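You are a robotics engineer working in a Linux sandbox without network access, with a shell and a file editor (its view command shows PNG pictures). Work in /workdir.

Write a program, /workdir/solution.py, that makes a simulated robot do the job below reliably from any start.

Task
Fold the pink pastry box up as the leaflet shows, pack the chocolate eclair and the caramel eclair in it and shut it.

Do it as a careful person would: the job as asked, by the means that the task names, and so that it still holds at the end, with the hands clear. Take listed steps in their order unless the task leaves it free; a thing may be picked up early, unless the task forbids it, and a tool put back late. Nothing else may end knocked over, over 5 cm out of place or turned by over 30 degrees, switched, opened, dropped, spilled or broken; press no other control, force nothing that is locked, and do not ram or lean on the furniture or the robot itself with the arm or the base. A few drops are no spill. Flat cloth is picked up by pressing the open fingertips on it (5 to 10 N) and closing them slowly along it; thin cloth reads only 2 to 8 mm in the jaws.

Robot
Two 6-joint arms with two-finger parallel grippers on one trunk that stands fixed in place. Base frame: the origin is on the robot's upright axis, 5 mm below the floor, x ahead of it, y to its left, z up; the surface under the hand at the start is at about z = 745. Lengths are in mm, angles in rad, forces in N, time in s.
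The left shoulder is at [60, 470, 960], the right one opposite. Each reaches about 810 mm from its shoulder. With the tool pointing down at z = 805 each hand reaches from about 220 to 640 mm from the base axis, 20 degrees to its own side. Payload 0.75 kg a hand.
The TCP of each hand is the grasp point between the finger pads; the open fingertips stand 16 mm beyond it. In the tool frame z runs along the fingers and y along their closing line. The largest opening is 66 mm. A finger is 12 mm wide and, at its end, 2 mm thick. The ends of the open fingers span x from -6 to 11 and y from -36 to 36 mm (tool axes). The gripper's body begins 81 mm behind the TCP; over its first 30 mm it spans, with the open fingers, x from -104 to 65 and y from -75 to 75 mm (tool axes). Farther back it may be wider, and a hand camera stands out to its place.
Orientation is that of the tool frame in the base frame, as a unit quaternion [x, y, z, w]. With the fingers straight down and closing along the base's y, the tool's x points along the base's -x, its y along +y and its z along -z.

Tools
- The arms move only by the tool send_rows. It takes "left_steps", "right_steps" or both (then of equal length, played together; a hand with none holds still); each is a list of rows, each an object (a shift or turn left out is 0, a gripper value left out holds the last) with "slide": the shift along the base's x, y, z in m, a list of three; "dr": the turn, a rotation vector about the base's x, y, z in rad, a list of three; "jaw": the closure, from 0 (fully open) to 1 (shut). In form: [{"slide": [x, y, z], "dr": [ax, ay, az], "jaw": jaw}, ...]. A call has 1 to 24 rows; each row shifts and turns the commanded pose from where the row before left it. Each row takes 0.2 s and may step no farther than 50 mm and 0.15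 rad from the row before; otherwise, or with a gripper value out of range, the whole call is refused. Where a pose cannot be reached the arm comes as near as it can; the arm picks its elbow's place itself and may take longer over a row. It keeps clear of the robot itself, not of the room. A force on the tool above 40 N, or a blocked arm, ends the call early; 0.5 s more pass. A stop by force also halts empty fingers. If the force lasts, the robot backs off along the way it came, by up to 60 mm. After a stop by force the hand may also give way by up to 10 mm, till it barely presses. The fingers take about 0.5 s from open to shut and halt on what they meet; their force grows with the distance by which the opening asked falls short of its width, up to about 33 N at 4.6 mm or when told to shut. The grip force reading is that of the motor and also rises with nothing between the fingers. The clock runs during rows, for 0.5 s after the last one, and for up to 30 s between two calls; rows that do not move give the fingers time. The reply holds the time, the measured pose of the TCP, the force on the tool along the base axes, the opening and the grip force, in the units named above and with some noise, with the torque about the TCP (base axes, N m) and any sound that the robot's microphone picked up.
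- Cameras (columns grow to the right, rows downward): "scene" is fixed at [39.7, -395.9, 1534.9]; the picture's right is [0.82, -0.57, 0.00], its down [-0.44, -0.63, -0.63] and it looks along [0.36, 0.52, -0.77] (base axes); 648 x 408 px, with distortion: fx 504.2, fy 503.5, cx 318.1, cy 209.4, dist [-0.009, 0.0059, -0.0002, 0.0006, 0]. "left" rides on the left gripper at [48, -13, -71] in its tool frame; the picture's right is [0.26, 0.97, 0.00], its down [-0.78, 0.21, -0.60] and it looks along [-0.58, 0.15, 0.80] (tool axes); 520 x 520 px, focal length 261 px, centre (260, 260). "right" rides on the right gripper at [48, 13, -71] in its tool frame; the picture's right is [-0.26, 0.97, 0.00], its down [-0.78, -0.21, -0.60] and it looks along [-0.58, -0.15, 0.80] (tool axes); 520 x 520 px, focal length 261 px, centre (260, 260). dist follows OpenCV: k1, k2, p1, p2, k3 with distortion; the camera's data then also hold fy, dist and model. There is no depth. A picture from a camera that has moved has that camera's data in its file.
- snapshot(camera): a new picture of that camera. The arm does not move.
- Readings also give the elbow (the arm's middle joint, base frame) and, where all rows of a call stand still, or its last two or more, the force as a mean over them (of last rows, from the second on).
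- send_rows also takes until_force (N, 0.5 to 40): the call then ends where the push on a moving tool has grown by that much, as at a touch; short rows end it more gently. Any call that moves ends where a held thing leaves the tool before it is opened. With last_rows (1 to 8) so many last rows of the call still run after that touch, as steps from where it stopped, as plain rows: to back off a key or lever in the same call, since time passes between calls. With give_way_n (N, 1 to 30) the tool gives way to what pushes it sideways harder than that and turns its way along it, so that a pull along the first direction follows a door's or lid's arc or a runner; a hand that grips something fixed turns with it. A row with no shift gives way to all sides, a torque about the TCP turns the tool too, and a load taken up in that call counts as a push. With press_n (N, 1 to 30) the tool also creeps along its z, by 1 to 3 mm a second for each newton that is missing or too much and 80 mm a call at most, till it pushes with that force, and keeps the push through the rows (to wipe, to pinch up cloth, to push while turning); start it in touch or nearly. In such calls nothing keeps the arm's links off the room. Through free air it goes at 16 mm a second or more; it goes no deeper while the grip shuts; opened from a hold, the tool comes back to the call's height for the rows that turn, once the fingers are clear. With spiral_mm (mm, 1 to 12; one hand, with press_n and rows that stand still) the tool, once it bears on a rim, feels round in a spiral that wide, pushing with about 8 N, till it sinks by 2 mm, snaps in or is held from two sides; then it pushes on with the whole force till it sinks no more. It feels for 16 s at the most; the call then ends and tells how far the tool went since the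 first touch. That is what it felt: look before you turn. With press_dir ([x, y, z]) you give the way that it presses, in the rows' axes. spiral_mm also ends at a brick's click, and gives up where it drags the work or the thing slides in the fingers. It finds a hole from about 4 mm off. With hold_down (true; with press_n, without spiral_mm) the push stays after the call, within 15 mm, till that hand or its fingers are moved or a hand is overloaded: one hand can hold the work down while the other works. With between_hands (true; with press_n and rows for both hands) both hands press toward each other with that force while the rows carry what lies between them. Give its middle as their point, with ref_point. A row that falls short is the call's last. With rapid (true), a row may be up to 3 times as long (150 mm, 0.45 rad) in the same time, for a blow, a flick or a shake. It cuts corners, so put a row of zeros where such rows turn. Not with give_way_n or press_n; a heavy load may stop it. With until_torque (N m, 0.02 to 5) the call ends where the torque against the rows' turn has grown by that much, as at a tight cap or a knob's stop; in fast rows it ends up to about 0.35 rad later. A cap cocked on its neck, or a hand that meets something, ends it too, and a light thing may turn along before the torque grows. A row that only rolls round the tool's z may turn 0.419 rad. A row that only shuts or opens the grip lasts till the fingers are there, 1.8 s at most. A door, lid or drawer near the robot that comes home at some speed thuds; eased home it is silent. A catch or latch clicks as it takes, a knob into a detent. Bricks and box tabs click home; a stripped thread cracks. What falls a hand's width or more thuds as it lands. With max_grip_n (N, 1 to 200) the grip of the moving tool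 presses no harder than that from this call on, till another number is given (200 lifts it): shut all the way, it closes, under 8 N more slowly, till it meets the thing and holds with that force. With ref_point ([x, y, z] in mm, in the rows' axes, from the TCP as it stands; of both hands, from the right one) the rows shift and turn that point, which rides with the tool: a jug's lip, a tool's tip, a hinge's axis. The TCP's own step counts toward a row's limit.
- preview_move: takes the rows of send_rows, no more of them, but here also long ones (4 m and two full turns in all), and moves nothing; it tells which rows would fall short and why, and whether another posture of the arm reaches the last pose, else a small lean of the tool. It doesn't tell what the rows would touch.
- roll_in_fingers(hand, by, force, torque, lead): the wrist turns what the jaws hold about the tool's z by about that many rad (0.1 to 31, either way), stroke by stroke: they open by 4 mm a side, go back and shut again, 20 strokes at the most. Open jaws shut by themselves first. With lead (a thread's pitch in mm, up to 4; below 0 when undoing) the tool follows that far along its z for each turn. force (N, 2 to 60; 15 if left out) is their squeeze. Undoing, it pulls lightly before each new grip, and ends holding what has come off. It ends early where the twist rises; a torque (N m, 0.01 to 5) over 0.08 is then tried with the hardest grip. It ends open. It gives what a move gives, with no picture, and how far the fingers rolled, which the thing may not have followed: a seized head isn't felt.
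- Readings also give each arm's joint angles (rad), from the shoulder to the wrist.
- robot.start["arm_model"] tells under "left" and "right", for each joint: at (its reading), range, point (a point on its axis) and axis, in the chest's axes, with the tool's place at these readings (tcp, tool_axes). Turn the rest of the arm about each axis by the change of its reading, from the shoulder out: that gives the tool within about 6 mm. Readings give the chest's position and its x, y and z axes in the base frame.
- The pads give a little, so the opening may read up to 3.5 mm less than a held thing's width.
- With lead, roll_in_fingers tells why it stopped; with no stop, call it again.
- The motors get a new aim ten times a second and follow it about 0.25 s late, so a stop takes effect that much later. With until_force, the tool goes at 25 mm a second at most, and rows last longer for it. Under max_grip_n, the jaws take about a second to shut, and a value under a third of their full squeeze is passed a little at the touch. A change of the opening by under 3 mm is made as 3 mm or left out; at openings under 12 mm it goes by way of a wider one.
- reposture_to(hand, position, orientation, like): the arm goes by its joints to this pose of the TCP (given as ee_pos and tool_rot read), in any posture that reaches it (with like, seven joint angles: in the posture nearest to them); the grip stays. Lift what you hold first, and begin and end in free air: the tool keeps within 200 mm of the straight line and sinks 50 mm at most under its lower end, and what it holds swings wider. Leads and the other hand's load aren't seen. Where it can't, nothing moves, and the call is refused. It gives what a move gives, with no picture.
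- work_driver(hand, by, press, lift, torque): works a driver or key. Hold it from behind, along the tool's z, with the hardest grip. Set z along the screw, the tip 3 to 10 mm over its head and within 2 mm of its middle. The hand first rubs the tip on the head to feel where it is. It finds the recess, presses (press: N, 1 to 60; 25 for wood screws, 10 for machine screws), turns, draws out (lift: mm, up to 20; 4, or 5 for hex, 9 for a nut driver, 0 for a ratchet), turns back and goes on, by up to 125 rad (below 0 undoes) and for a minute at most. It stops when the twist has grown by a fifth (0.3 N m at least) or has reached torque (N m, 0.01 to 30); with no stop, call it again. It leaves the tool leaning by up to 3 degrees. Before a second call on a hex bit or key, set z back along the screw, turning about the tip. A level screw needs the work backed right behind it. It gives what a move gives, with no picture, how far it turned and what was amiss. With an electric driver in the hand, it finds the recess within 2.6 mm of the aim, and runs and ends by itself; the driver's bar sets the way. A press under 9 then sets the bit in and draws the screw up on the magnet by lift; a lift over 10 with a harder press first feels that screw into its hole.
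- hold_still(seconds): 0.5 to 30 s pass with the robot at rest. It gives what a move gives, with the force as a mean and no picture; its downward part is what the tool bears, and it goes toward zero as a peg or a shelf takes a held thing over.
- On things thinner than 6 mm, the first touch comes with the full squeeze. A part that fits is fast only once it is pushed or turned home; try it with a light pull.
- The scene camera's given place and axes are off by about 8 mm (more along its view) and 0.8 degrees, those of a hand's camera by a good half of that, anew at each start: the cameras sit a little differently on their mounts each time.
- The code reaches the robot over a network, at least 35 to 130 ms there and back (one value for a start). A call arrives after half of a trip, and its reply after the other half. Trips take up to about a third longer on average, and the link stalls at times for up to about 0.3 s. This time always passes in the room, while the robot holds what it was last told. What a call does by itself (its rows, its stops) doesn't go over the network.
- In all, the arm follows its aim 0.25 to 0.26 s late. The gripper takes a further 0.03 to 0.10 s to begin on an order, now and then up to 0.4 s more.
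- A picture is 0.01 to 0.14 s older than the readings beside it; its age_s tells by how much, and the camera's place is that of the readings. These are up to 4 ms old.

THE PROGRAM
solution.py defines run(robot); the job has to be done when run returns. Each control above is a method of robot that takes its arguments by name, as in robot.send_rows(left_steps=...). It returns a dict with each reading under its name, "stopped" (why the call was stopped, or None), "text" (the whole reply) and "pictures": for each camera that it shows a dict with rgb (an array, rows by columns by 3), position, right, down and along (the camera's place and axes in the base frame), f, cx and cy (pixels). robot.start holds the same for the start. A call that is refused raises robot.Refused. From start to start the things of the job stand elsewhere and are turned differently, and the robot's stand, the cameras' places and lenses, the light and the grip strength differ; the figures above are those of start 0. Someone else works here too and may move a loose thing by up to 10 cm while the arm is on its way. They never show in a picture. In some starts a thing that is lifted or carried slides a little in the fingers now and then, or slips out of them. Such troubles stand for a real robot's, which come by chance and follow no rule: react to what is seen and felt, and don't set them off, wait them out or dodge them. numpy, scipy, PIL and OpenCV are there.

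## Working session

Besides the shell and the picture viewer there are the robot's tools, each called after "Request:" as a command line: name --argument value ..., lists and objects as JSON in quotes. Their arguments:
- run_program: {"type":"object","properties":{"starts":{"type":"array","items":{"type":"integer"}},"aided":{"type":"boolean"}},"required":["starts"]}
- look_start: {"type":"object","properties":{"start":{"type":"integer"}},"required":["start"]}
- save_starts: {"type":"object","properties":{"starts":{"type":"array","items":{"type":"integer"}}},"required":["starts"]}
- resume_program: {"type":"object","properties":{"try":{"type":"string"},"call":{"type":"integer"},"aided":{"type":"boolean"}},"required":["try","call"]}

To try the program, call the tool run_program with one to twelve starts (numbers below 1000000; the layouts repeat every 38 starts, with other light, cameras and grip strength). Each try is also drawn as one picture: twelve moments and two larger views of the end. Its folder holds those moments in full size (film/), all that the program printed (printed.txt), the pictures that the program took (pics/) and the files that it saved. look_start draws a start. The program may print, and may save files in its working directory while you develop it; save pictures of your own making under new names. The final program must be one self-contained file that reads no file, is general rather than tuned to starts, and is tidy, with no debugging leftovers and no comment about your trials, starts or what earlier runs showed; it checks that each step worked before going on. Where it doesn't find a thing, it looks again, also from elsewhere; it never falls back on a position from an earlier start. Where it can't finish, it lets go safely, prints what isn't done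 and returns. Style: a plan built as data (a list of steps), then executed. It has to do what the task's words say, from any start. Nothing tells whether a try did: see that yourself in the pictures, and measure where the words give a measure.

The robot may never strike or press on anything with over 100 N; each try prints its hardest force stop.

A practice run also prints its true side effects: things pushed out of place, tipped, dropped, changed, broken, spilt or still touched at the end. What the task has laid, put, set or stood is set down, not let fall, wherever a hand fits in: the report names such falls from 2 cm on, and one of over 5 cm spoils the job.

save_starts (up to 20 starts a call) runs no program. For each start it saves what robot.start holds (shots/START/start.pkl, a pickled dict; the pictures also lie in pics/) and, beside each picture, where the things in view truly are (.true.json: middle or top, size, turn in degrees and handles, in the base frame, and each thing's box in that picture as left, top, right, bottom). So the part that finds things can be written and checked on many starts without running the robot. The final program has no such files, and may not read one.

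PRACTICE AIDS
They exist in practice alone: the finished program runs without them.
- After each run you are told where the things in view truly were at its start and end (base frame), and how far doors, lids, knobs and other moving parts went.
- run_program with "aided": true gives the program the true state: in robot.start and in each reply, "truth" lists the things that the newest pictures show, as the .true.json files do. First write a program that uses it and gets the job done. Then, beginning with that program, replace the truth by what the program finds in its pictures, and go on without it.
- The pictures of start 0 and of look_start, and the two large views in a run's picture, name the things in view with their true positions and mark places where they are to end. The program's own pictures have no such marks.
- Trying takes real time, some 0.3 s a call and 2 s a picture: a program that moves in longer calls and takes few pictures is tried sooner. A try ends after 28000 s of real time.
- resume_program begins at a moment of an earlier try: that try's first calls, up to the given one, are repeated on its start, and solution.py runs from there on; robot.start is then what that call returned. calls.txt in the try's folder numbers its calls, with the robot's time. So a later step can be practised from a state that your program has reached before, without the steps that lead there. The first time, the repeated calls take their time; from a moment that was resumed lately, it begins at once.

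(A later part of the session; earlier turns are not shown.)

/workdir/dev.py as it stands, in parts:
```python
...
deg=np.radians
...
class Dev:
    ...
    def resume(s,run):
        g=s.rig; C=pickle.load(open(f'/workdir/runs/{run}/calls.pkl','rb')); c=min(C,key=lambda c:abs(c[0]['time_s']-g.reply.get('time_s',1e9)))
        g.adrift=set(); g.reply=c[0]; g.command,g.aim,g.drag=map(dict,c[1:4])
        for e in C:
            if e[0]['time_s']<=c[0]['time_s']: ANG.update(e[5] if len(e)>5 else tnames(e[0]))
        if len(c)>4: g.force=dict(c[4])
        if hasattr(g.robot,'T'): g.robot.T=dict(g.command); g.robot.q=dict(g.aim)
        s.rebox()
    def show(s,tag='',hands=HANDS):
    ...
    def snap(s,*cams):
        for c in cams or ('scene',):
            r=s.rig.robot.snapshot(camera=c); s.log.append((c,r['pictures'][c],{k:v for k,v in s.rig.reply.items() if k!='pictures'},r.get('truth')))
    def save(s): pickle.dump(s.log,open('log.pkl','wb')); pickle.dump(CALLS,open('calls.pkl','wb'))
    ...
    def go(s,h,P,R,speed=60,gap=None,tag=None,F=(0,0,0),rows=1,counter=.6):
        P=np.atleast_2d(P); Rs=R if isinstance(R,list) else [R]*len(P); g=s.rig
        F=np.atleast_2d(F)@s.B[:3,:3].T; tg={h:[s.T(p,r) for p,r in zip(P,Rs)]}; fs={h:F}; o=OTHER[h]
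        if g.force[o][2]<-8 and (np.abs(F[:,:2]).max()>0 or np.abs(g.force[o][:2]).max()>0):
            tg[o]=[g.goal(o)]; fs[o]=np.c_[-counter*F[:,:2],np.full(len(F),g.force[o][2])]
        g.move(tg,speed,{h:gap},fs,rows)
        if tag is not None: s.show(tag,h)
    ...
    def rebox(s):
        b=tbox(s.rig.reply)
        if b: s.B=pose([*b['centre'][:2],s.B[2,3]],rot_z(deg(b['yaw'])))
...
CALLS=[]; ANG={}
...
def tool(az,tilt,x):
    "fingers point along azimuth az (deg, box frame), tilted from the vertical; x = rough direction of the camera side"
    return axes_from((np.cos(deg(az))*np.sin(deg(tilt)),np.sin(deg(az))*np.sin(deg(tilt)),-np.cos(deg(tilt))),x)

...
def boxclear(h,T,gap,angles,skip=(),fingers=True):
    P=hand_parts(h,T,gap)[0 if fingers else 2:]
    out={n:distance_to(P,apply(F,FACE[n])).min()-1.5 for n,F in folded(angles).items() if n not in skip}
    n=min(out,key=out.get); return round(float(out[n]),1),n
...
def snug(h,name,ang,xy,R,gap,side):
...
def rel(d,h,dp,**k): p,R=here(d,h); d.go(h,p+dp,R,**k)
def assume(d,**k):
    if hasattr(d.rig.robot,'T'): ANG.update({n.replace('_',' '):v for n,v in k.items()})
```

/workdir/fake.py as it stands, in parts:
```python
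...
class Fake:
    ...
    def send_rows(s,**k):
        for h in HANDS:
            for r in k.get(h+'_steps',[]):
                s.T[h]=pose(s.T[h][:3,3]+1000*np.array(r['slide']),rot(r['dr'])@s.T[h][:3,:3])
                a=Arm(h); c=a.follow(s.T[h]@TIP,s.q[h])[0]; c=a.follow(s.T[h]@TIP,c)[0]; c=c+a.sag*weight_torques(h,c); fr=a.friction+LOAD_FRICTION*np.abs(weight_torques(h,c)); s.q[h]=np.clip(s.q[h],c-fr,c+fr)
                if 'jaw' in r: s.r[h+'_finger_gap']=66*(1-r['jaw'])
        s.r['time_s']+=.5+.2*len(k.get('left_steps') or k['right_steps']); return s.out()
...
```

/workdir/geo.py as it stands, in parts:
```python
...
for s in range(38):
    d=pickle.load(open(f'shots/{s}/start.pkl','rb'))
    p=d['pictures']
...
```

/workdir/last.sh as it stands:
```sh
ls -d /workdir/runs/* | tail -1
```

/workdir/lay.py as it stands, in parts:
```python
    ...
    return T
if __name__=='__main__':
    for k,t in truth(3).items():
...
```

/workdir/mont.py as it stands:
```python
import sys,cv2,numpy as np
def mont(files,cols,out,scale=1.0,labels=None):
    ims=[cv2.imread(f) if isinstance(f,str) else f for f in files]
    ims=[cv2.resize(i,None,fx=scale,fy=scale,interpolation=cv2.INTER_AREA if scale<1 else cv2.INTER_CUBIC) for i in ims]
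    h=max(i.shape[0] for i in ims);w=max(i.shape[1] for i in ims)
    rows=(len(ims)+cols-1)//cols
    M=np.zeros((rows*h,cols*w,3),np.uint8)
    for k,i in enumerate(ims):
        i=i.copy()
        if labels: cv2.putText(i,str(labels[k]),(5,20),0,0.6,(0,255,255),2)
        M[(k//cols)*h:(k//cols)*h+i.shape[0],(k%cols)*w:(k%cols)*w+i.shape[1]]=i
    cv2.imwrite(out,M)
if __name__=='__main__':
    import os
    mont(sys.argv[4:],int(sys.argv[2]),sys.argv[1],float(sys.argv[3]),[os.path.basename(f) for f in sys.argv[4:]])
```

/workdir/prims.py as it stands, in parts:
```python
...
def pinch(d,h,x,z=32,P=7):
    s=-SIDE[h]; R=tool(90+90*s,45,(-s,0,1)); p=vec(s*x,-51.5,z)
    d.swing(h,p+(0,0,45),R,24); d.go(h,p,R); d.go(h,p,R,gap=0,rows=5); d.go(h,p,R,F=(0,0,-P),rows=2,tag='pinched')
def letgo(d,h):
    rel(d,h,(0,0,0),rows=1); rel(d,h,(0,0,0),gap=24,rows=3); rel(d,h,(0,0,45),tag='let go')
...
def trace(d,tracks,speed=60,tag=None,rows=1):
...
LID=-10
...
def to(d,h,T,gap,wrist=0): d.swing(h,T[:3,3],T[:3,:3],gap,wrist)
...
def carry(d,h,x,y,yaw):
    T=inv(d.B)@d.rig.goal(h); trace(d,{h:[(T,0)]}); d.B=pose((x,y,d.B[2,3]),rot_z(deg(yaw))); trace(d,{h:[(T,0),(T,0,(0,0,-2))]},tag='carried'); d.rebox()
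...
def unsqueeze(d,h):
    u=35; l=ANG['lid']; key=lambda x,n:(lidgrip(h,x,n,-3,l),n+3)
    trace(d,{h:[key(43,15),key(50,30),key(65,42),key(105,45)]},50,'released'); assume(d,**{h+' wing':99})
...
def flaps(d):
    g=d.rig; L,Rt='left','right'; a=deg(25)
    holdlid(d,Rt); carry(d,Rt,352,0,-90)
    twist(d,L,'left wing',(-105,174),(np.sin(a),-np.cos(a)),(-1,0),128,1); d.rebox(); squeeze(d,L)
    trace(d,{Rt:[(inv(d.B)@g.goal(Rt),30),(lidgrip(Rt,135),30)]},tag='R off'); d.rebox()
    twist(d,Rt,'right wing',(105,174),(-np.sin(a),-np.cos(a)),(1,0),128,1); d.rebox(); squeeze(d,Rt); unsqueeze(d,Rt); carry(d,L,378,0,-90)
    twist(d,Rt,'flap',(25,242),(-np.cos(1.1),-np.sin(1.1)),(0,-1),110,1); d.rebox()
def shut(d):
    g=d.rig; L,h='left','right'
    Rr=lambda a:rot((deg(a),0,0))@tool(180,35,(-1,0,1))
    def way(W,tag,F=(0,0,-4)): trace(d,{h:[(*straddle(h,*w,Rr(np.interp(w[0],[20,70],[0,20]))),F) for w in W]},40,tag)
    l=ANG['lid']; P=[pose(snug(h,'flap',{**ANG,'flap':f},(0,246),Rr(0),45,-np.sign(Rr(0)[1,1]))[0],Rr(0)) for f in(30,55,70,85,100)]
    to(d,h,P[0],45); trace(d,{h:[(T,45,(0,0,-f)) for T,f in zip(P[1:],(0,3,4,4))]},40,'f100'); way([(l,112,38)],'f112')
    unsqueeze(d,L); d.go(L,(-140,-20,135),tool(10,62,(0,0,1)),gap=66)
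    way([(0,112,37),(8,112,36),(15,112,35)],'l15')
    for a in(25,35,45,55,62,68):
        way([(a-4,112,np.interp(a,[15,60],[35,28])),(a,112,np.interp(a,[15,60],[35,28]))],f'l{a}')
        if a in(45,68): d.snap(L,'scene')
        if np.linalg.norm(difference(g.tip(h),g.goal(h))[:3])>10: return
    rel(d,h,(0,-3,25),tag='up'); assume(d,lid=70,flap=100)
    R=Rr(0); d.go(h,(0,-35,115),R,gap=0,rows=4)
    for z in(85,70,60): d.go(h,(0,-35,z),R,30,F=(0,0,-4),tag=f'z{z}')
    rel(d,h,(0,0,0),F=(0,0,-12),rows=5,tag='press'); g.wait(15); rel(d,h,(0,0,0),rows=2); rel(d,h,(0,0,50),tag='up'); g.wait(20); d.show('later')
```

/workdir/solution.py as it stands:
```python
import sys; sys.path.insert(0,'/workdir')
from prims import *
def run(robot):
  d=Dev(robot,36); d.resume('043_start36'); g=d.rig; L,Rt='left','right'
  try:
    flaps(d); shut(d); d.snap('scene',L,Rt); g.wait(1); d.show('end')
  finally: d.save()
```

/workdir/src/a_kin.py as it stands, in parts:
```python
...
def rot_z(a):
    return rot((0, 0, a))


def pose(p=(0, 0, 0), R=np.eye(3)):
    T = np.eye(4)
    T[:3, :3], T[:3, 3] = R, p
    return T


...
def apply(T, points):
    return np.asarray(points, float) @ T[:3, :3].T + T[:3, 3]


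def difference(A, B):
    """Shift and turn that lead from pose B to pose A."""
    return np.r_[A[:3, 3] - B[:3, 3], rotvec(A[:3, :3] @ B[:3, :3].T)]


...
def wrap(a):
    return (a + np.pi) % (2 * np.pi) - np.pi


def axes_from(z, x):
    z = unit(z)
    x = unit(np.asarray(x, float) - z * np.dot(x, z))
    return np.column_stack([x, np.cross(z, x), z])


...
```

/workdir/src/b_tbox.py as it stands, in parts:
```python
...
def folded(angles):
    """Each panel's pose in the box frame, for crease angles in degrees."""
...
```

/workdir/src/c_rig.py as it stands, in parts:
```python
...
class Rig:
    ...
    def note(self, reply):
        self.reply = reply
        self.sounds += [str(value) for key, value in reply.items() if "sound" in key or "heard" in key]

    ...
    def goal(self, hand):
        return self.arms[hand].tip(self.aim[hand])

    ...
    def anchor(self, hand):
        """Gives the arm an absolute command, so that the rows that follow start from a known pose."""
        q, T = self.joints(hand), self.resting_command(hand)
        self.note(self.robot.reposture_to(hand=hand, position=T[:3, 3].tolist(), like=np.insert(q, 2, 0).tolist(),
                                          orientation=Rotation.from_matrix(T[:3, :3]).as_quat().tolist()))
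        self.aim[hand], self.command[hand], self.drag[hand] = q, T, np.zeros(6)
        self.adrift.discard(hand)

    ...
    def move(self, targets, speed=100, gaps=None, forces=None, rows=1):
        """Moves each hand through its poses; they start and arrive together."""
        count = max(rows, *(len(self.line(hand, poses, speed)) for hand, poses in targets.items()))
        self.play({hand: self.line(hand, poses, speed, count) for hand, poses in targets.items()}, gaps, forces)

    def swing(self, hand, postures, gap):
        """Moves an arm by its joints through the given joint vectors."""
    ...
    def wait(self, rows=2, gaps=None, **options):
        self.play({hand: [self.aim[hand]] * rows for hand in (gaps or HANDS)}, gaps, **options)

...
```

```bash
cd /workdir
python3 - <<'E'
s=open('prims.py').read()
s=s[:s.index('def shut(d):')]+'''def shut(d):
    g=d.rig; L,h='left','right'; s=-SIDE[h]; el=deg(38); lidF=lambda l:folded({'back':90,'lid':l})['lid']
    def grip(f,u,phi,G=66):
        "hand in the lid frame; front finger on the flap; phi = direction of the tool seen along the crease"
        z=vec(-s*np.cos(el),-np.sin(el)*np.cos(deg(phi)),np.sin(el)*np.sin(deg(phi))); R=axes_from(z,(-s,0,0)); sd=np.sign(R[2,1])
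        return pose(snug(h,'flap',{'flap':f},(5*s,206.1+u),R,G,sd)[0],R)
    l=ANG['lid']; end=grip(114,37,50); print('rear',apply(end,[(0,33,0),(0,-33,0)]),boxclear(h,end,66,{'flap':114},('flap',)))
    to(d,h,lidF(l)@grip(35,42,5),66); trace(d,{h:[(lidF(l)@grip(f,38,p),66,(0,0,-F)) for f,p,F in((55,5,0),(70,10,3),(85,22,4),(100,36,4))]},40,'f100')
    trace(d,{h:[(lidF(l)@end,66,(0,0,-4))]},40,'f114')
    held=inv(lidF(l))@inv(d.B)@g.goal(L); trace(d,{h:[(lidF(a)@end,66,(0,0,-4)) for a in(-4,5)],L:[(lidF(a)@held,0) for a in(-4,5)]},40,'l5'); ANG['lid']=5
    unsqueeze(d,L); d.go(L,(-140,-20,135),tool(10,62,(0,0,1)),gap=66)
    for a in(15,30,45,55,62,70):
        trace(d,{h:[(lidF(b)@end,66,(0,0,-3)) for b in(a-6,a)]},50,f'l{a}')
        if a in(55,70): d.snap(L,'scene')
        if np.linalg.norm(difference(g.tip(h),g.goal(h))[:3])>10: return
    rel(d,h,(0,-3,50),tag='up'); assume(d,lid=70,flap=100)
    R=tool(180,35,(-1,0,1)); d.go(h,(0,-30,115),R,gap=0,rows=4)
    for z in(85,70,60): d.go(h,(0,-30,z),R,30,F=(0,0,-4),tag=f'z{z}')
    rel(d,h,(0,0,0),F=(0,0,-12),rows=5,tag='press'); g.wait(15); rel(d,h,(0,0,0),rows=2); rel(d,h,(0,0,50),tag='up'); g.wait(20); d.show('later')
'''
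open('prims.py','w').write(s)
E
sed -i 's/flaps(d); shut(d);/shut(d);/; s/043_start36/051_start36/' solution.py; grep -n " 44[0-9]\." runs/051_start36/calls.txt; python3 fake.py 36 443 2>&1 | tail -8; grep -A1 rear /tmp/f/out.txt
```

```text
247:247 441.4 s send_rows
248:248 442.8 s send_rows
249:249 448.4 s send_rows

last: end t=486 l[-140 -20 135.1] e[-0 -0 0.1] F[0 1 0] g66 r[0.1 -30.1 110 ] e[0.1 -0.1 0 ] F[-0 0 0] g0
rear [[  5.   142.88  -6.06]
 [  5.   193.44  36.36]] (2.2, 'right wing')
```

```bash
cd /workdir; sed -i 's/end=grip(114,37,50)/end=grip(114,37,53)/' prims.py
```

```text
(no output)
```

Request:
resume_program --try "051_start36" --call 248 --aided true

```text
start 36: the program ran to its end; ended at 489 s after 31 calls; force stops 0; side effects: pastry box lid is still touched; pastry box right dust is still touched; pastry box flap is still touched; picture: runs/052_start36/film.png
truly, at the start (base frame, mm): pink pastry box middle [356.0, 6.0, 735.0], turned -98.0 degrees; chocolate eclair middle [464.0, -342.0, 750.0], turned 168.0 degrees; pink pastry box inside top [360.0, 6.0, 736.0], turned -98.0 degrees; caramel eclair middle [477.0, -267.0, 750.0], turned 172.0 degrees; pink pastry box front wall middle [278.0, 16.0, 735.0], turned to 0.0 degrees (shut 90.0, open 0.0); pink pastry box back wall middle [435.0, -4.0, 735.0], turned to -0.0 degrees (shut 90.0, open 0.0); pink pastry box left outer wall middle [371.0, 116.0, 735.0], turned to -0.0 degrees (shut 90.0, open 0.0); pink pastry box left front ear middle [293.0, 118.0, 735.0], turned to -0.0 degrees (shut 90.0, open 0.0); pink pastry box left back ear middle [447.0, 97.0, 735.0], turned to 0.0 degrees (shut 90.0, open 0.0); pink pastry box right outer wall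 middle [341.0, -104.0, 735.0], turned to -0.0 degrees (shut 90.0, open 0.0); pink pastry box left wall top middle [375.0, 147.0, 735.0], turned to -0.0 degrees (shut 90.0, open 0.0); pink pastry box right front ear middle [266.0, -85.0, 735.0], turned to -0.0 degrees (shut 90.0, open 0.0); pink pastry box right back ear middle [420.0, -106.0, 735.0], turned to 0.0 degrees (shut 90.0, open 0.0); pink pastry box right wall top middle [337.0, -135.0, 735.0], turned to -0.0 degrees (shut 90.0, open 0.0); pink pastry box left inner wall middle [379.0, 176.0, 735.0], turned to -0.0 degrees (shut 90.0, open 0.0); pink pastry box lid middle [511.0, -15.0, 735.0], turned to -0.0 degrees (shut 90.0, open 0.0)
truly, at the end (base frame, mm): pink pastry box middle [283.0, 4.0, 768.0], turned -76.0 degrees; chocolate eclair middle [464.0, -342.0, 750.0], turned 168.0 degrees; pink pastry box inside top [287.0, 5.0, 768.0], turned -76.0 degrees; caramel eclair middle [477.0, -267.0, 750.0], turned 172.0 degrees; pink pastry box lid middle [350.0, 21.0, 848.0], turned to 24.6 degrees (shut 90.0, open 0.0); pink pastry box right wall top middle [323.0, -69.0, 820.0], turned to 89.9 degrees (shut 90.0, open 0.0); pink pastry box tuck flap middle [329.0, 16.0, 908.0], turned to 63.7 degrees (shut 90.0, open 0.0); pink pastry box right inner wall middle [312.0, -67.0, 795.0], turned to 89.3 degrees (shut 90.0, open 0.0); pink pastry box left lid wing middle [315.0, 82.0, 848.0], turned to 103.2 degrees (shut 90.0, open 0.0); pink pastry box back wall middle [340.0, 18.0, 773.0], turned to 89.1 degrees (shut 90.0, open 0.0); pink pastry box right front ear middle [286.0, -78.0, 805.0], turned to 89.4 degrees (shut 90.0, open 0.0); pink pastry box front wall middle [247.0, -4.0, 813.0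], turned to 89.4 degrees (shut 90.0, open 0.0); pink pastry box left wall top middle [285.0, 87.0, 818.0], turned to 94.4 degrees (shut 90.0, open 0.0); pink pastry box left outer wall middle [274.0, 88.0, 793.0], turned to 89.5 degrees (shut 90.0, open 0.0); pink pastry box left inner wall middle [276.0, 81.0, 793.0], turned to 84.9 degrees (shut 90.0, open 0.0); white eclair tray middle [471.0, -304.0, 737.0], turned 80.0 degrees
truly, parts that move: pink pastry box front wall turns from 90 (shut) to 0 (open) degrees: 0 at the start, 0 to 90.1 on the way, 89.4 at the end; pink pastry box back wall turns from 90 (shut) to 0 (open) degrees: -0 at the start, -0 to 91.4 on the way, 89.1 at the end; pink pastry box left outer wall turns from 90 (shut) to 0 (open) degrees: -0 at the start, -0 to 89.5 on the way, 89.5 at the end; pink pastry box left front ear turns from 90 (shut) to 0 (open) degrees: -0 at the start, -0 to -0 on the way, -0 at the end; pink pastry box left back ear turns from 90 (shut) to 0 (open) degrees: 0 at the start, 0 to 0 on the way, 0 at the end; pink pastry box right outer wall turns from 90 (shut) to 0 (open) degrees: -0 at the start, -0 to 90.5 on the way, 89.5 at the end; pink pastry box left wall top turns from 90 (shut) to 0 (open) degrees: -0 at the start, -0 to 95 on the way, 94.4 at the end; pink pastry box right front ear turns from 90 (shut) to 0 (open) degrees: -0 at the start, -0 to 90.1 on the way, 89.4 at the end
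```

```bash
cd /workdir; cat $(./last.sh)/out.txt; python3 mont.py v/a.png 3 .8 $(./last.sh)/pics/*left.png
```

```text
rear [[  5.   140.58  -3.42]
 [  5.   193.29  36.3 ]] (1.2, 'right wing')
f100 t=455 r[6.4 57.5 131.8] e[1.4 0.6 -3.2] F[5 -8 4] g66 box[0 0 2] -90/0 B=90 F=90 flap=105 li=84 lid=-12 lo=90 lt=95 lw=172 ri=91 ro=90 rt=89 rw=97
f114 t=456 r[6.1 50.4 115.7] e[1.1 0.6 -3.1] F[5 -8 6] g66 flap=118
l5 t=458 r[7.2 30.9 107.9] e[2.2 -0.4 -7.5] F[-5 10 -4] g66 l[-48.6 44.2 113.7] e[2.3 -1.7 0.8] F[3 4 -3] g5 flap=123 lid=4
released t=460 l[-103.7 27.4 112.1] e[1.3 0.2 1 ] F[3 5 -5] g48 box[-0 -3 2] -92/0 lid=1 lw=135
l15 t=463 r[6 20.1 108.9] e[1 -1.4 -2.1] F[-6 7 -2] g66 box[-0 -5 2] -91/0 flap=120 lid=7 lw=129
l30 t=464 r[5.3 8.2 101 ] e[0.3 -0.1 -0.4] F[-5 6 -1] g66 lid=19
l45 t=465 r[5.4 -0.2 90.9] e[0.4 1.6 2.3] F[-3 4 2] g66 box[-1 -11 2] -91/0 flap=110 lw=105
l55 t=466 r[4.7 -5.2 83.4] e[-0.3 1.4 4.5] F[-3 6 1] g66 lid=27
l62 t=467 r[4.6 -8.9 74.6] e[-0.4 -0.1 2.9] F[-3 4 -2] g66 box[-16 -26 2] -94/0 flap=71 lid=3 rfe=89
l70 t=468 r[5.2 -9.3 63 ] e[0.2 1.1 -0.2] F[2 1 10] g66 flap=85 lid=9
up t=470 r[5.9 -14.6 110.4] e[0.9 -1.3 -2.8] F[-5 5 -3] g66 box[-16 -31 2] -94/0 flap=71 lid=4
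z85 t=473 r[-2.1 -25 99.1] e[-2.1 5 14.1] F[4 1 18] g37 box[-5 -84 13] -72/13 flap=65 lid=12 lw=103 rw=118
z70 t=474 r[-4.4 -19.2 95.9] e[-4.4 10.8 25.9] F[3 3 24] g37 box[-6 -82 21] -72/22 lid=24
z60 t=476 r[-5.5 -15.3 92.6] e[-5.5 14.7 32.6] F[3 4 25] g37 box[-7 -79 26] -72/29 lid=32
press t=477 r[-3 -18.8 77.3] e[-3 11.2 17.3] F[-2 7 24] g36 box[-7 -88 38] -75/46 B=85 lid=55 rw=115
up t=483 r[-0.2 -31.2 106.8] e[-0.2 -1.2 -3.2] F[-0 0 -4] g36 box[-6 -93 35] -76/23 B=89 lid=25
later t=488 l[-139.3 -19.1 134.4] e[0.7 0.9 -0.6] F[2 5 -4] g66 r[-0.1 -31.2 106.9] e[-0.1 -1.2 -3.1] F[0 -1 -5] g36
end t=489 l[-139.3 -19.1 134.4] e[0.7 0.9 -0.6] F[2 4 -4] g66 r[-0.2 -31.2 106.9] e[-0.2 -1.2 -3.1] F[-0 0 -5] g36
```

View /workdir/v/a.png

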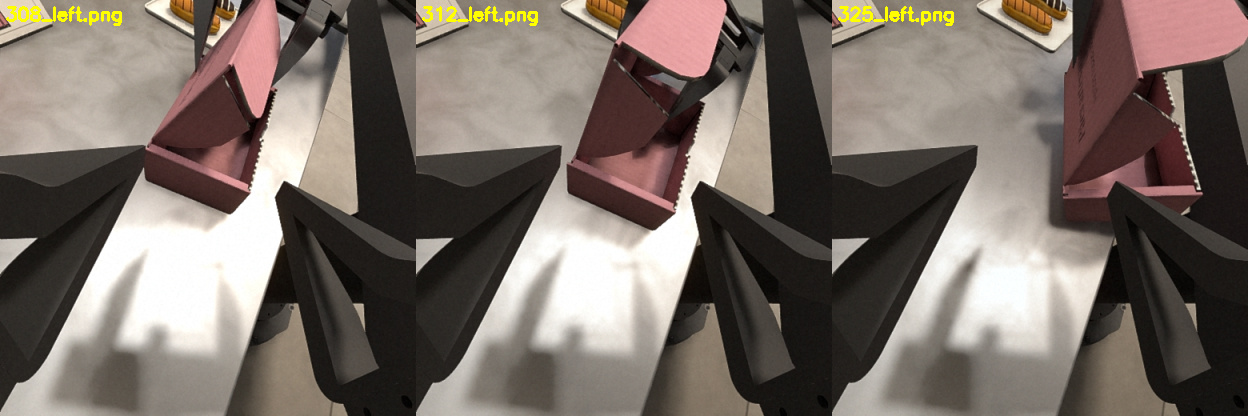

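```bash
cd /workdir; cat > o5.py <<'E'
import numpy as np
from scipy.optimize import linprog
cr=lambda r,f:r[0]*f[1]-r[1]*f[0]
def ok(l,f,v,u,mu,mt,Tf,W=1.2,Tl=190):
    a,b=np.radians([l,l+f]); dl=np.array([-np.sin(a),np.cos(a)]); df=np.array([-np.sin(b),np.cos(b)]); nl=np.array([-np.cos(a),-np.sin(a)]); nf=np.array([-np.cos(b),-np.sin(b)])
    P1=dl*v; H2=dl*99.6; P2=H2+df*u; G=[nl+mu*dl,nl-mu*dl,nf+mu*df,nf-mu*df]; P=[P1,P1,P2,P2]
    t1=[cr(p,g) for p,g in zip(P,G)]; t2=[0,0]+[cr(P2-H2,g) for g in G[2:]]; G=np.array(G)
    return linprog(np.zeros(4),[t2,-np.array(t2),G[:,0]+mt*G[:,1],-G[:,0]+mt*G[:,1]],[Tf[1],-Tf[0],mt*W,mt*W],[t1],[Tl]).status==0
def need(*a,**k):
    for mu in np.arange(0,1.3,.05):
        if ok(*a,mu,**k): return mu
    return 9
for mt in(.25,.4):
  for v in(36,50,60,70,80):
    print(mt,v,*['|'+' '.join(f'{need(l,114,v,35,mt=mt,Tf=Tf):.2f}' for l in(0,15,30,45,55,65)) for Tf in((165,175),(90,100))])
E
python3 o5.py
```

```text
0.25 36 |0.30 0.10 0.00 0.00 0.00 0.05 |0.75 0.45 0.20 0.00 0.00 0.00
0.25 50 |0.20 0.00 0.00 0.00 0.10 0.20 |0.70 0.25 0.05 0.00 0.00 0.00
0.25 60 |0.05 0.00 0.00 0.10 0.20 0.30 |0.60 0.15 0.00 0.00 0.00 0.05
0.25 70 |0.00 0.00 0.00 0.20 0.30 0.35 |0.50 0.00 0.00 0.00 0.00 0.10
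0.25 80 |0.00 0.00 0.10 0.35 0.40 0.45 |0.40 0.00 0.00 0.00 0.05 0.20
0.4 36 |0.20 0.05 0.00 0.00 0.00 0.00 |0.55 0.25 0.05 0.00 0.00 0.00
0.4 50 |0.05 0.00 0.00 0.00 0.00 0.10 |0.40 0.10 0.00 0.00 0.00 0.00
0.4 60 |0.00 0.00 0.00 0.00 0.10 0.20 |0.25 0.00 0.00 0.00 0.00 0.00
0.4 70 |0.00 0.00 0.00 0.05 0.20 0.30 |0.10 0.00 0.00 0.00 0.00 0.00
0.4 80 |0.00 0.00 0.00 0.20 0.30 0.40 |0.00 0.00 0.00 0.00 0.00 0.05
```

```bash
cd /workdir; python3 - <<'E'
s=open('prims.py').read()
a=s.index("    l=ANG['lid']; end=grip"); b=s.index("        if a in(55,70)")
s=s[:a]+'''    G=45; l=ANG['lid']; end=grip(114,35,36,G); print('rear',apply(end,[(0,G/2,0),(0,-G/2,0)]),boxclear(h,end,G,{'flap':114,'right wing':97},('flap',)))
    to(d,h,lidF(l)@grip(35,42,5,54),54); trace(d,{h:[(lidF(l)@grip(f,36,p,54),54,(0,0,-F)) for f,p,F in((55,5,0),(70,10,2),(85,18,2.5),(100,28,2.5))]},40,'f100')
    held=inv(lidF(l))@inv(d.B)@g.goal(L); trace(d,{h:[(lidF(a)@grip(100,36,28,54),54,(0,0,-2)) for a in(-4,5)],L:[(lidF(a)@held,0) for a in(-4,5)]},40,'l5'); ANG['lid']=5
    unsqueeze(d,L); d.go(L,(-140,-20,135),tool(10,62,(0,0,1)),gap=66)
    for a in(15,30,45,55,62,70):
        trace(d,{h:[(lidF(b)@end,G,(0,0,-2.5)) for b in(a-6,a)]},50,f'l{a}')
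'''+s[b:]
s=s.replace("    rel(d,h,(0,-3,50),tag='up');","    if ANG['lid']<55 and not hasattr(g.robot,'T'): return\n    rel(d,h,(0,-3,50),tag='up');")
open('prims.py','w').write(s)
E
python3 fake.py 36 443 2>&1 | tail -8; grep rear /tmp/f/out.txt
```

```text
last: end t=485 l[-140 -20 135.1] e[-0 -0 0.1] F[0 1 0] g66 r[0.3 -29.7 110 ] e[0.3 0.3 0 ] F[-0 0 0] g0
rear [[  5.   168.65  -1.49]
```

Request:
resume_program --try "051_start36" --call 248 --aided true

```text
start 36: the program ran to its end; ended at 489 s after 30 calls; force stops 0; side effects: none; picture: runs/053_start36/film.png
truly, at the start (base frame, mm): pink pastry box middle [356.0, 6.0, 735.0], turned -98.0 degrees; chocolate eclair middle [464.0, -342.0, 750.0], turned 168.0 degrees; pink pastry box inside top [360.0, 6.0, 736.0], turned -98.0 degrees; caramel eclair middle [477.0, -267.0, 750.0], turned 172.0 degrees; pink pastry box front wall middle [278.0, 16.0, 735.0], turned to 0.0 degrees (shut 90.0, open 0.0); pink pastry box back wall middle [435.0, -4.0, 735.0], turned to -0.0 degrees (shut 90.0, open 0.0); pink pastry box left outer wall middle [371.0, 116.0, 735.0], turned to -0.0 degrees (shut 90.0, open 0.0); pink pastry box left front ear middle [293.0, 118.0, 735.0], turned to -0.0 degrees (shut 90.0, open 0.0); pink pastry box left back ear middle [447.0, 97.0, 735.0], turned to 0.0 degrees (shut 90.0, open 0.0); pink pastry box right outer wall middle [341.0, -104.0, 735.0], turned to -0.0 degrees (shut 90.0, open 0.0); pink pastry box left wall top middle [375.0, 147.0, 735.0], turned to -0.0 degrees (shut 90.0, open 0.0); pink pastry box right front ear middle [266.0, -85.0, 735.0], turned to -0.0 degrees (shut 90.0, open 0.0); pink pastry box right back ear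 middle [420.0, -106.0, 735.0], turned to 0.0 degrees (shut 90.0, open 0.0); pink pastry box right wall top middle [337.0, -135.0, 735.0], turned to -0.0 degrees (shut 90.0, open 0.0); pink pastry box left inner wall middle [379.0, 176.0, 735.0], turned to -0.0 degrees (shut 90.0, open 0.0); pink pastry box lid middle [511.0, -15.0, 735.0], turned to -0.0 degrees (shut 90.0, open 0.0)
truly, at the end (base frame, mm): chocolate eclair middle [464.0, -342.0, 750.0], turned 168.0 degrees; caramel eclair middle [477.0, -267.0, 750.0], turned 172.0 degrees; pink pastry box right wall top middle [384.0, -50.0, 790.0], turned to 88.6 degrees (shut 90.0, open 0.0); pink pastry box lid middle [383.0, 31.0, 787.0], turned to 91.5 degrees (shut 90.0, open 0.0); pink pastry box right lid wing middle [384.0, -39.0, 768.0], turned to 97.0 degrees (shut 90.0, open 0.0); pink pastry box left wall top middle [382.0, 111.0, 789.0], turned to 94.7 degrees (shut 90.0, open 0.0); pink pastry box right inner wall middle [384.0, -46.0, 763.0], turned to 90.6 degrees (shut 90.0, open 0.0); pink pastry box front wall middle [331.0, 30.0, 762.0], turned to 89.3 degrees (shut 90.0, open 0.0); pink pastry box tuck flap middle [334.0, 30.0, 761.0], turned to 88.0 degrees (shut 90.0, open 0.0); pink pastry box right outer wall middle [384.0, -53.0, 762.0], turned to 89.5 degrees (shut 90.0, open 0.0); pink pastry box left front ear middle [353.0, 111.0, 761.0], turned to 89.4 degrees (shut 90.0, open 0.0); pink pastry box left outer wall middle [382.0, 114.0, 762.0], turned to 89.5 degrees (shut 90.0, open 0.0); pink pastry box left lid wing middle [383.0, 101.0, 768.0], turned to 96.0 degrees (shut 90.0, open 0.0); pink pastry box left inner wall middle [382.0, 107.0, 762.0], turned to 84.5 degrees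 (shut 90.0, open 0.0); pink pastry box back wall middle [434.0, 31.0, 762.0], turned to 91.2 degrees (shut 90.0, open 0.0); white eclair tray middle [471.0, -304.0, 737.0], turned 80.0 degrees
truly, parts that move: pink pastry box front wall turns from 90 (shut) to 0 (open) degrees: 0 at the start, 0 to 89.5 on the way, 89.3 at the end; pink pastry box back wall turns from 90 (shut) to 0 (open) degrees: -0 at the start, -0 to 91.4 on the way, 91.2 at the end; pink pastry box left outer wall turns from 90 (shut) to 0 (open) degrees: -0 at the start, -0 to 89.5 on the way, 89.5 at the end; pink pastry box left front ear turns from 90 (shut) to 0 (open) degrees: -0 at the start, -0 to 89.4 on the way, 89.4 at the end; pink pastry box left back ear turns from 90 (shut) to 0 (open) degrees: 0 at the start, 0 to 89.5 on the way, 89.4 at the end; pink pastry box right outer wall turns from 90 (shut) to 0 (open) degrees: -0 at the start, -0 to 89.5 on the way, 89.5 at the end; pink pastry box left wall top turns from 90 (shut) to 0 (open) degrees: -0 at the start, -0 to 94.8 on the way, 94.7 at the end; pink pastry box right front ear turns from 90 (shut) to 0 (open) degrees: -0 at the start, -0 to -0 on the way, -0 at the end
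```

```bash
cd /workdir; cat $(./last.sh)/out.txt
```

```text
rear [[  5.   168.65  -1.49]
 [  5.   195.1   34.91]] (1.1, 'lid')
f100 t=454 r[5.7 58.2 141.6] e[0.7 0.7 -0.8] F[4 -7 4] g54 box[0 0 2] -90/0 B=90 flap=101 lbe=89 lfe=89 li=84 lid=-12 lo=90 lt=95 lw=172 ri=91 rt=89 rw=97
l5 t=456 r[6.1 30.8 139.3] e[1.1 -0.9 -1 ] F[-5 7 -1] g54 l[-49.3 45.7 112.8] e[1.6 -0.2 -0 ] F[2 5 -5] g5 lid=5
released t=458 l[-101.2 25.4 111.8] e[3.8 -1.7 0.8] F[4 3 -4] g47 box[-34 6 2] -88/0 flap=97 lw=96
l15 t=462 r[4.7 15.1 124.7] e[-0.3 -2.2 -0.6] F[-6 6 -1] g43 box[-34 1 2] -88/0 flap=113 lid=19 ro=90
l30 t=463 r[5.6 -0.3 114.2] e[0.6 -0.9 0.1] F[-6 5 -0] g44 F=90 lid=31
l45 t=464 r[5.2 -14.3 99.1] e[0.2 -1.7 0.1] F[-4 4 -2] g44 lid=46
l55 t=465 r[4.4 -21.4 86.9] e[-0.6 -2.4 -0.4] F[-1 0 5] g44 flap=110 lid=58
l62 t=467 r[5.2 -24.5 76 ] e[0.2 -2.3 -2.4] F[-1 1 4] g44 box[-34 3 2] -89/0 flap=106 lid=67
l70 t=468 r[3.5 -23.4 73.6] e[-1.5 1.2 5.6] F[-1 1 10] g45 box[-35 7 2] -89/0 lid=70
up t=470 r[6 -29 115.7] e[1 -1.5 -2.3] F[-3 4 -5] g46 box[-33 5 2] -90/0 flap=103 lid=66
z85 t=474 r[2.5 -31.7 78.4] e[2.5 -1.7 -6.6] F[-1 2 4] g0 flap=98 lid=79
z70 t=475 r[2.6 -32.1 63.3] e[2.6 -2.1 -6.7] F[-0 2 4] g0 flap=91 lid=88
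z60 t=476 r[1.9 -31 57.9] e[1.9 -1 -2.1] F[2 -0 8] g0 box[-33 7 2] -90/0 flap=88 lid=92
press t=477 r[1.6 -30.8 57.7] e[1.6 -0.8 -2.3] F[1 -1 16] g0
up t=484 r[0.7 -30.2 107.4] e[0.7 -0.2 -2.6] F[1 -0 -4] g0
later t=488 l[-140.5 -19.8 134.6] e[-0.5 0.2 -0.4] F[2 5 -4] g66 r[0.8 -30.1 107.5] e[0.8 -0.1 -2.5] F[0 1 -5] g0
end t=489 l[-140.5 -19.8 134.6] e[-0.5 0.2 -0.4] F[2 4 -5] g66 r[0.8 -30.1 107.5] e[0.8 -0.1 -2.5] F[0 -1 -3] g0
```

```bash
cd /workdir
cat >> prims.py <<'E'
def grip_limit(d,h,n,gap): d.rig.note(d.rig.robot.send_rows(**{h+'_steps':[{'jaw':1-gap/66}]},max_grip_n=n))
def thing(d,n): return next((t for c in CALLS[::-1]+[(d.rig.reply,)] for t in c[0].get('truth') or [] if t['name']==n),None)
def pack(d,name,y,lean,up):
    h='right'; g=d.rig; e=thing(d,name); yaw=wrap(2*deg(e['yaw']))/2; E=inv(d.B)@pose([*e['centre'][:2],d.B[2,3]+4+9],rot_z(yaw)@axes_from((0,0,-1),(1,0,0)))
    to(d,h,pose((0,0,60))@E,60); d.snap(h); trace(d,{h:[(E,56)]},tag='down'); grip_limit(d,h,4,0); g.wait(3); d.show('grip',h); print(g.reply[h+'_grip_force'])
    def mv(P,sp,tag): g.move({h:[d.B@T for T in P]},sp); d.show(tag,h)
    mv([pose((0,0,90))@E],80,'lifted'); d.snap(h)
    T=pose((0,y,3+9+up),rot((deg(lean),0,0))@axes_from((0,0,-1),(-1,0,0))); W=[T@pose((0,0,-z)) for z in(75,20,0)]
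    mv([pose((60,0,30))@W[0],W[0]],120,'over'); mv(W[1:2],50,'in'); mv(W[2:],25,'set'); w=g.gap(h)
    grip_limit(d,h,4,w+5); g.wait(3); d.show('open',h); mv(W[1::-1],50,'out'); grip_limit(d,h,200,66); d.snap(h); g.wait(1); d.rebox()
    for n in('chocolate eclair','caramel eclair'): e=thing(d,n); print(n,apply(inv(d.B),e['centre']),e['yaw'],e['tilt'])
E
cat > solution.py <<'E'
import sys; sys.path.insert(0,'/workdir')
from prims import *
def run(robot):
  d=Dev(robot,36); d.resume('043_start36'); g=d.rig; L,Rt='left','right'
  try:
    pinch(d,L,15); carry(d,L,365,0,-90); letgo(d,L); d.swing(L,(-170,-20,150),tool(0,45,(0,0,1)),66); d.snap('scene'); g.wait(1); d.rebox()
    pack(d,'chocolate eclair',26,20,5); pack(d,'caramel eclair',-11,0,4); d.snap('scene',L,Rt); g.wait(1); d.show('end')
  finally: d.save()
E
python3 fake.py 36 336 2>&1 | tail -8
```

```text
         ~~~~~~~~~~~~~~~~~~~~~~~~~~~~~~~~~~~~~~~~~~~~~^^^^^^^^^^
  File "/workdir/solution.py", line 7, in run
    pack(d,'chocolate eclair',26,20,5); pack(d,'caramel eclair',-11,0,4); d.snap('scene',L,Rt); g.wait(1); d.show('end')
    ~~~~^^^^^^^^^^^^^^^^^^^^^^^^^^^^^^
  File "/workdir/prims.py", line 171, in pack
    h='right'; g=d.rig; e=thing(d,name); yaw=wrap(2*deg(e['yaw']))/2; E=inv(d.B)@pose([*e['centre'][:2],d.B[2,3]+4+9],rot_z(yaw)@axes_from((0,0,-1),(1,0,0)))
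                                                        ~^^^^^^^
TypeError: 'NoneType' object is not subscriptable
```

```bash
cd /workdir; python3 - <<'E'
s=open('prims.py').read()
s=s.replace("if t['name']==n),None)","if t['name']==n),dict(centre=[464,-342,750],yaw=168,tilt=0))")
s=s.replace("yaw=wrap(2*deg(e['yaw']))/2;","yaw=wrap(2*deg(e['yaw']+150))/2-deg(150);").replace("@axes_from((0,0,-1),(-1,0,0))); W=","@axes_from((0,0,-1),(1,0,0))); W=")
open('prims.py','w').write(s)
E
python3 fake.py 36 336 2>&1 | tail -8
```

```text
                                                                              ~~~~~~~~~~^^^^^^^^^
  File "/workdir/prims.py", line 168, in grip_limit
    def grip_limit(d,h,n,gap): d.rig.note(d.rig.robot.send_rows(**{h+'_steps':[{'jaw':1-gap/66}]},max_grip_n=n))
                                          ~~~~~~~~~~~~~~~~~~~~~^^^^^^^^^^^^^^^^^^^^^^^^^^^^^^^^^^^^^^^^^^^^^^^^
  File "/workdir/fake.py", line 14, in send_rows
    s.T[h]=pose(s.T[h][:3,3]+1000*np.array(r['slide']),rot(r['dr'])@s.T[h][:3,:3])
                                           ~^^^^^^^^^
KeyError: 'slide'
```

```bash
cd /workdir; sed -i "s/r\['slide'\]/r.get('slide',[0,0,0])/; s/r\['dr'\]/r.get('dr',[0,0,0])/" fake.py; python3 fake.py 36 336 2>&1 | tail -4
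```

```text
last: end t=394 l[-170 -20 150.1] e[-0 -0 0.1] F[0 1 0] g66 r[0.1 -11 91.1] e[0.1 0.1 0.1] F[-0 0 0] g66
```

Request:
resume_program --try "043_start36" --call 207 --aided true

```text
start 36: the program ran to its end; ended at 403 s after 48 calls; force stops 0; side effects: none; picture: runs/054_start36/film.png
truly, at the start (base frame, mm): pink pastry box middle [356.0, 6.0, 735.0], turned -98.0 degrees; chocolate eclair middle [464.0, -342.0, 750.0], turned 168.0 degrees; pink pastry box inside top [360.0, 6.0, 736.0], turned -98.0 degrees; caramel eclair middle [477.0, -267.0, 750.0], turned 172.0 degrees; pink pastry box front wall middle [278.0, 16.0, 735.0], turned to 0.0 degrees (shut 90.0, open 0.0); pink pastry box back wall middle [435.0, -4.0, 735.0], turned to -0.0 degrees (shut 90.0, open 0.0); pink pastry box left outer wall middle [371.0, 116.0, 735.0], turned to -0.0 degrees (shut 90.0, open 0.0); pink pastry box left front ear middle [293.0, 118.0, 735.0], turned to -0.0 degrees (shut 90.0, open 0.0); pink pastry box left back ear middle [447.0, 97.0, 735.0], turned to 0.0 degrees (shut 90.0, open 0.0); pink pastry box right outer wall middle [341.0, -104.0, 735.0], turned to -0.0 degrees (shut 90.0, open 0.0); pink pastry box left wall top middle [375.0, 147.0, 735.0], turned to -0.0 degrees (shut 90.0, open 0.0); pink pastry box right front ear middle [266.0, -85.0, 735.0], turned to -0.0 degrees (shut 90.0, open 0.0); pink pastry box right back ear middle [420.0, -106.0, 735.0], turned to 0.0 degrees (shut 90.0, open 0.0); pink pastry box right wall top middle [337.0, -135.0, 735.0], turned to -0.0 degrees (shut 90.0, open 0.0); pink pastry box left inner wall middle [379.0, 176.0, 735.0], turned to -0.0 degrees (shut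 90.0, open 0.0); pink pastry box lid middle [511.0, -15.0, 735.0], turned to -0.0 degrees (shut 90.0, open 0.0)
truly, at the end (base frame, mm): pink pastry box middle [365.0, 11.0, 735.0], turned -88.0 degrees; chocolate eclair middle [395.0, 14.0, 749.0], turned -86.0 degrees; pink pastry box inside top [369.0, 11.0, 736.0], turned -88.0 degrees; caramel eclair middle [356.0, 1.0, 749.0], turned -91.0 degrees; pink pastry box lid middle [433.0, 14.0, 837.0], turned to -18.0 degrees (shut 90.0, open 0.0); pink pastry box right wall top middle [369.0, -69.0, 790.0], turned to 88.7 degrees (shut 90.0, open 0.0); pink pastry box front wall middle [314.0, 9.0, 762.0], turned to 89.6 degrees (shut 90.0, open 0.0); pink pastry box back wall middle [417.0, 13.0, 762.0], turned to 89.4 degrees (shut 90.0, open 0.0); pink pastry box left wall top middle [362.0, 91.0, 789.0], turned to 94.7 degrees (shut 90.0, open 0.0); pink pastry box right inner wall middle [369.0, -65.0, 763.0], turned to 90.6 degrees (shut 90.0, open 0.0); pink pastry box right outer wall middle [369.0, -72.0, 762.0], turned to 89.5 degrees (shut 90.0, open 0.0); pink pastry box right front ear middle [339.0, -70.0, 761.0], turned to 89.4 degrees (shut 90.0, open 0.0); pink pastry box right lid wing middle [437.0, -78.0, 838.0], turned to 1.1 degrees (shut 90.0, open 0.0); pink pastry box left inner wall middle [362.0, 87.0, 762.0], turned to 84.6 degrees (shut 90.0, open 0.0); pink pastry box right back ear middle [398.0, -68.0, 761.0], turned to 89.4 degrees (shut 90.0, open 0.0); pink pastry box tuck flap middle [457.0, 15.0, 907.0], turned to 0.0 degrees (shut 90.0, open 0.0)
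truly, parts that move: pink pastry box front wall turns from 90 (shut) to 0 (open) degrees: 0 at the start, 0 to 89.7 on the way, 89.6 at the end; pink pastry box back wall turns from 90 (shut) to 0 (open) degrees: -0 at the start, -0 to 89.4 on the way, 89.4 at the end; pink pastry box left outer wall turns from 90 (shut) to 0 (open) degrees: -0 at the start, -0 to 89.5 on the way, 89.5 at the end; pink pastry box left front ear turns from 90 (shut) to 0 (open) degrees: -0 at the start, -0 to 89.4 on the way, 89.4 at the end; pink pastry box left back ear turns from 90 (shut) to 0 (open) degrees: 0 at the start, 0 to 0 on the way, 0 at the end; pink pastry box right outer wall turns from 90 (shut) to 0 (open) degrees: -0 at the start, -0 to 89.5 on the way, 89.5 at the end; pink pastry box left wall top turns from 90 (shut) to 0 (open) degrees: -0 at the start, -0 to 95 on the way, 94.7 at the end; pink pastry box right front ear turns from 90 (shut) to 0 (open) degrees: -0 at the start, -0 to 89.4 on the way, 89.4 at the end
```

```bash
cd /workdir; cat $(./last.sh)/out.txt; python3 mont.py v/a.png 3 .7 $(ls $(./last.sh)/pics/*right.png | head -6)
```

```text
pinched t=342 l[-13.4 -50.6 34.3] e[1.6 0.9 2.3] F[-3 -2 13] g2 box[0 1 2] -85/0 B=89 F=90 li=84 lid=-18 lo=90 lt=95 lw=3 ri=91 ro=90 rt=89
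carried t=344 l[-16.2 -46.6 34.4] e[-1.2 4.9 2.4] F[-6 -1 8] g2 box[-4 6 2] -88/0
let go t=348 l[-12.9 -56.6 75.9] e[0.1 0.5 -1.1] F[4 3 -4] g24 box[4 -3 2] -89/0
down t=357 r[345.4 88.6 12.6] e[1.8 -1.4 -0.4] F[-1 1 2] g57
grip t=360 r[345.8 88.6 11.6] e[2.2 -1.4 -1.4] F[-0 0 3] g31
3.2
lifted t=362 r[345.1 89.7 101.7] e[1.5 -0.3 -1.3] F[0 -0 -4] g31
over t=366 r[1.1 -0.5 87.4] e[1.1 -0.9 -0.1] F[8 -3 0] g31
in t=368 r[0.6 18.1 35.6] e[0.6 -1.1 -0.1] F[8 -5 1] g31
set t=370 r[-0.1 24.9 16.5] e[-0.1 -1.1 -0.5] F[7 -5 2] g31
open t=372 r[-1.1 25.7 16.8] e[-1.1 -0.3 -0.2] F[7 -5 2] g36
out t=374 r[0.2 -0 86.2] e[0.2 -0.3 -1.3] F[-8 4 -3] g36
chocolate eclair [-2.55 26.05 16.  ] -88.0 0
caramel eclair [268.86 104.32  17.  ] 172.0 0
down t=383 r[268.2 103.9 12.6] e[-0.7 -0.4 -0.4] F[-1 1 2] g57
grip t=387 r[268.9 104.2 12.1] e[0 -0.1 -0.9] F[-0 1 1] g30
4.6
lifted t=388 r[268.9 103 101.4] e[0.1 -1.4 -1.6] F[-0 -0 -5] g30
over t=393 r[1.3 -12.6 91.5] e[1.3 -1.6 0.5] F[10 -4 -1] g30 box[-11 -2 2] -87/0
in t=394 r[-0.3 -11.3 36.1] e[-0.3 -0.3 0.1] F[-1 0 2] g30
set t=396 r[-0.4 -11.6 15.6] e[-0.4 -0.6 -0.4] F[-0 1 2] g30
open t=398 r[-0.5 -11.7 15.6] e[-0.5 -0.7 -0.4] F[0 -0 2] g36
out t=400 r[-1.1 -11.2 91.2] e[-1.1 -0.2 0.2] F[-0 -0 -4] g36
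chocolate eclair [-1.95 30.09 16.  ] -86.0 0
caramel eclair [ 9.68 -9.34 16.  ] -91.0 0
end t=403 l[-162.3 -14.3 149.4] e[0.5 -0 -0.6] F[2 4 -3] g66 r[9 -8.4 94.7] e[-1.9 -0 3.7] F[-2 0 -2] g66 rbe=89 rfe=89
```

View /workdir/v/a.png

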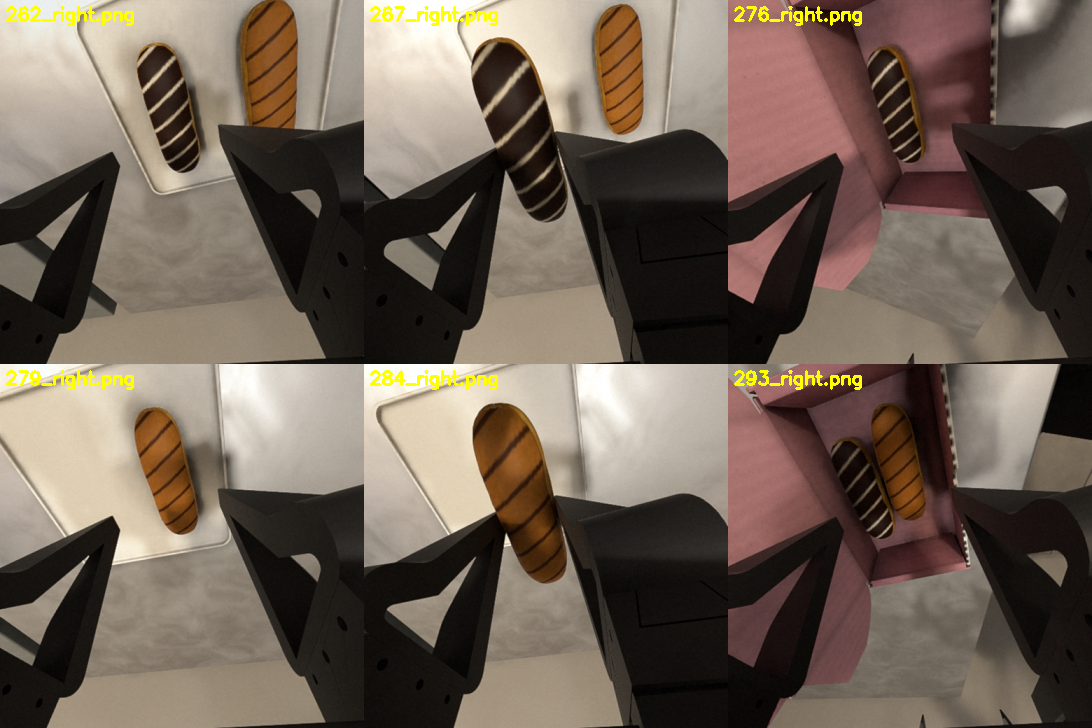

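```bash
cd /workdir
cat > top.py <<'E'
import sys
from lay import *
def topview(p,z=742,k=.27):
    X,Y=np.meshgrid(np.arange(900,100,-1/k),np.arange(750,-750,-1/k),indexing='ij'); P=np.stack([X,Y,X*0+z],-1)-p['position']
    d=P@p['along']; return cv2.remap(p['rgb'],(p['cx']+p['f']*(P@p['right'])/d).astype('f4'),(p['cy']+p['f']*(P@p['down'])/d).astype('f4'),1)[...,::-1].copy()
if __name__=='__main__':
  T=[]
  for s in map(int,sys.argv[1:]):
    im=topview(pickle.load(open(f'shots/{s}/start.pkl','rb'))['pictures']['scene']); px=lambda x,y:(int((750-y)*.27),int((900-x)*.27))
    cv2.drawMarker(im,px(385,50),(0,200,0),0,8); cv2.circle(im,px(430,-290),30,(255,0,0)); cv2.putText(im,str(s),(3,15),0,.5,(0,0,255),2); T.append(im)
  cv2.imwrite('v/a.png',np.vstack([np.hstack(T[i:i+4]) for i in range(0,len(T),4)]))
E
python3 top.py 0 1 2 3 11 12 15 16 19 24 28 29 30 31 32 33 34 35 37 9
```

```text
(no output)
```

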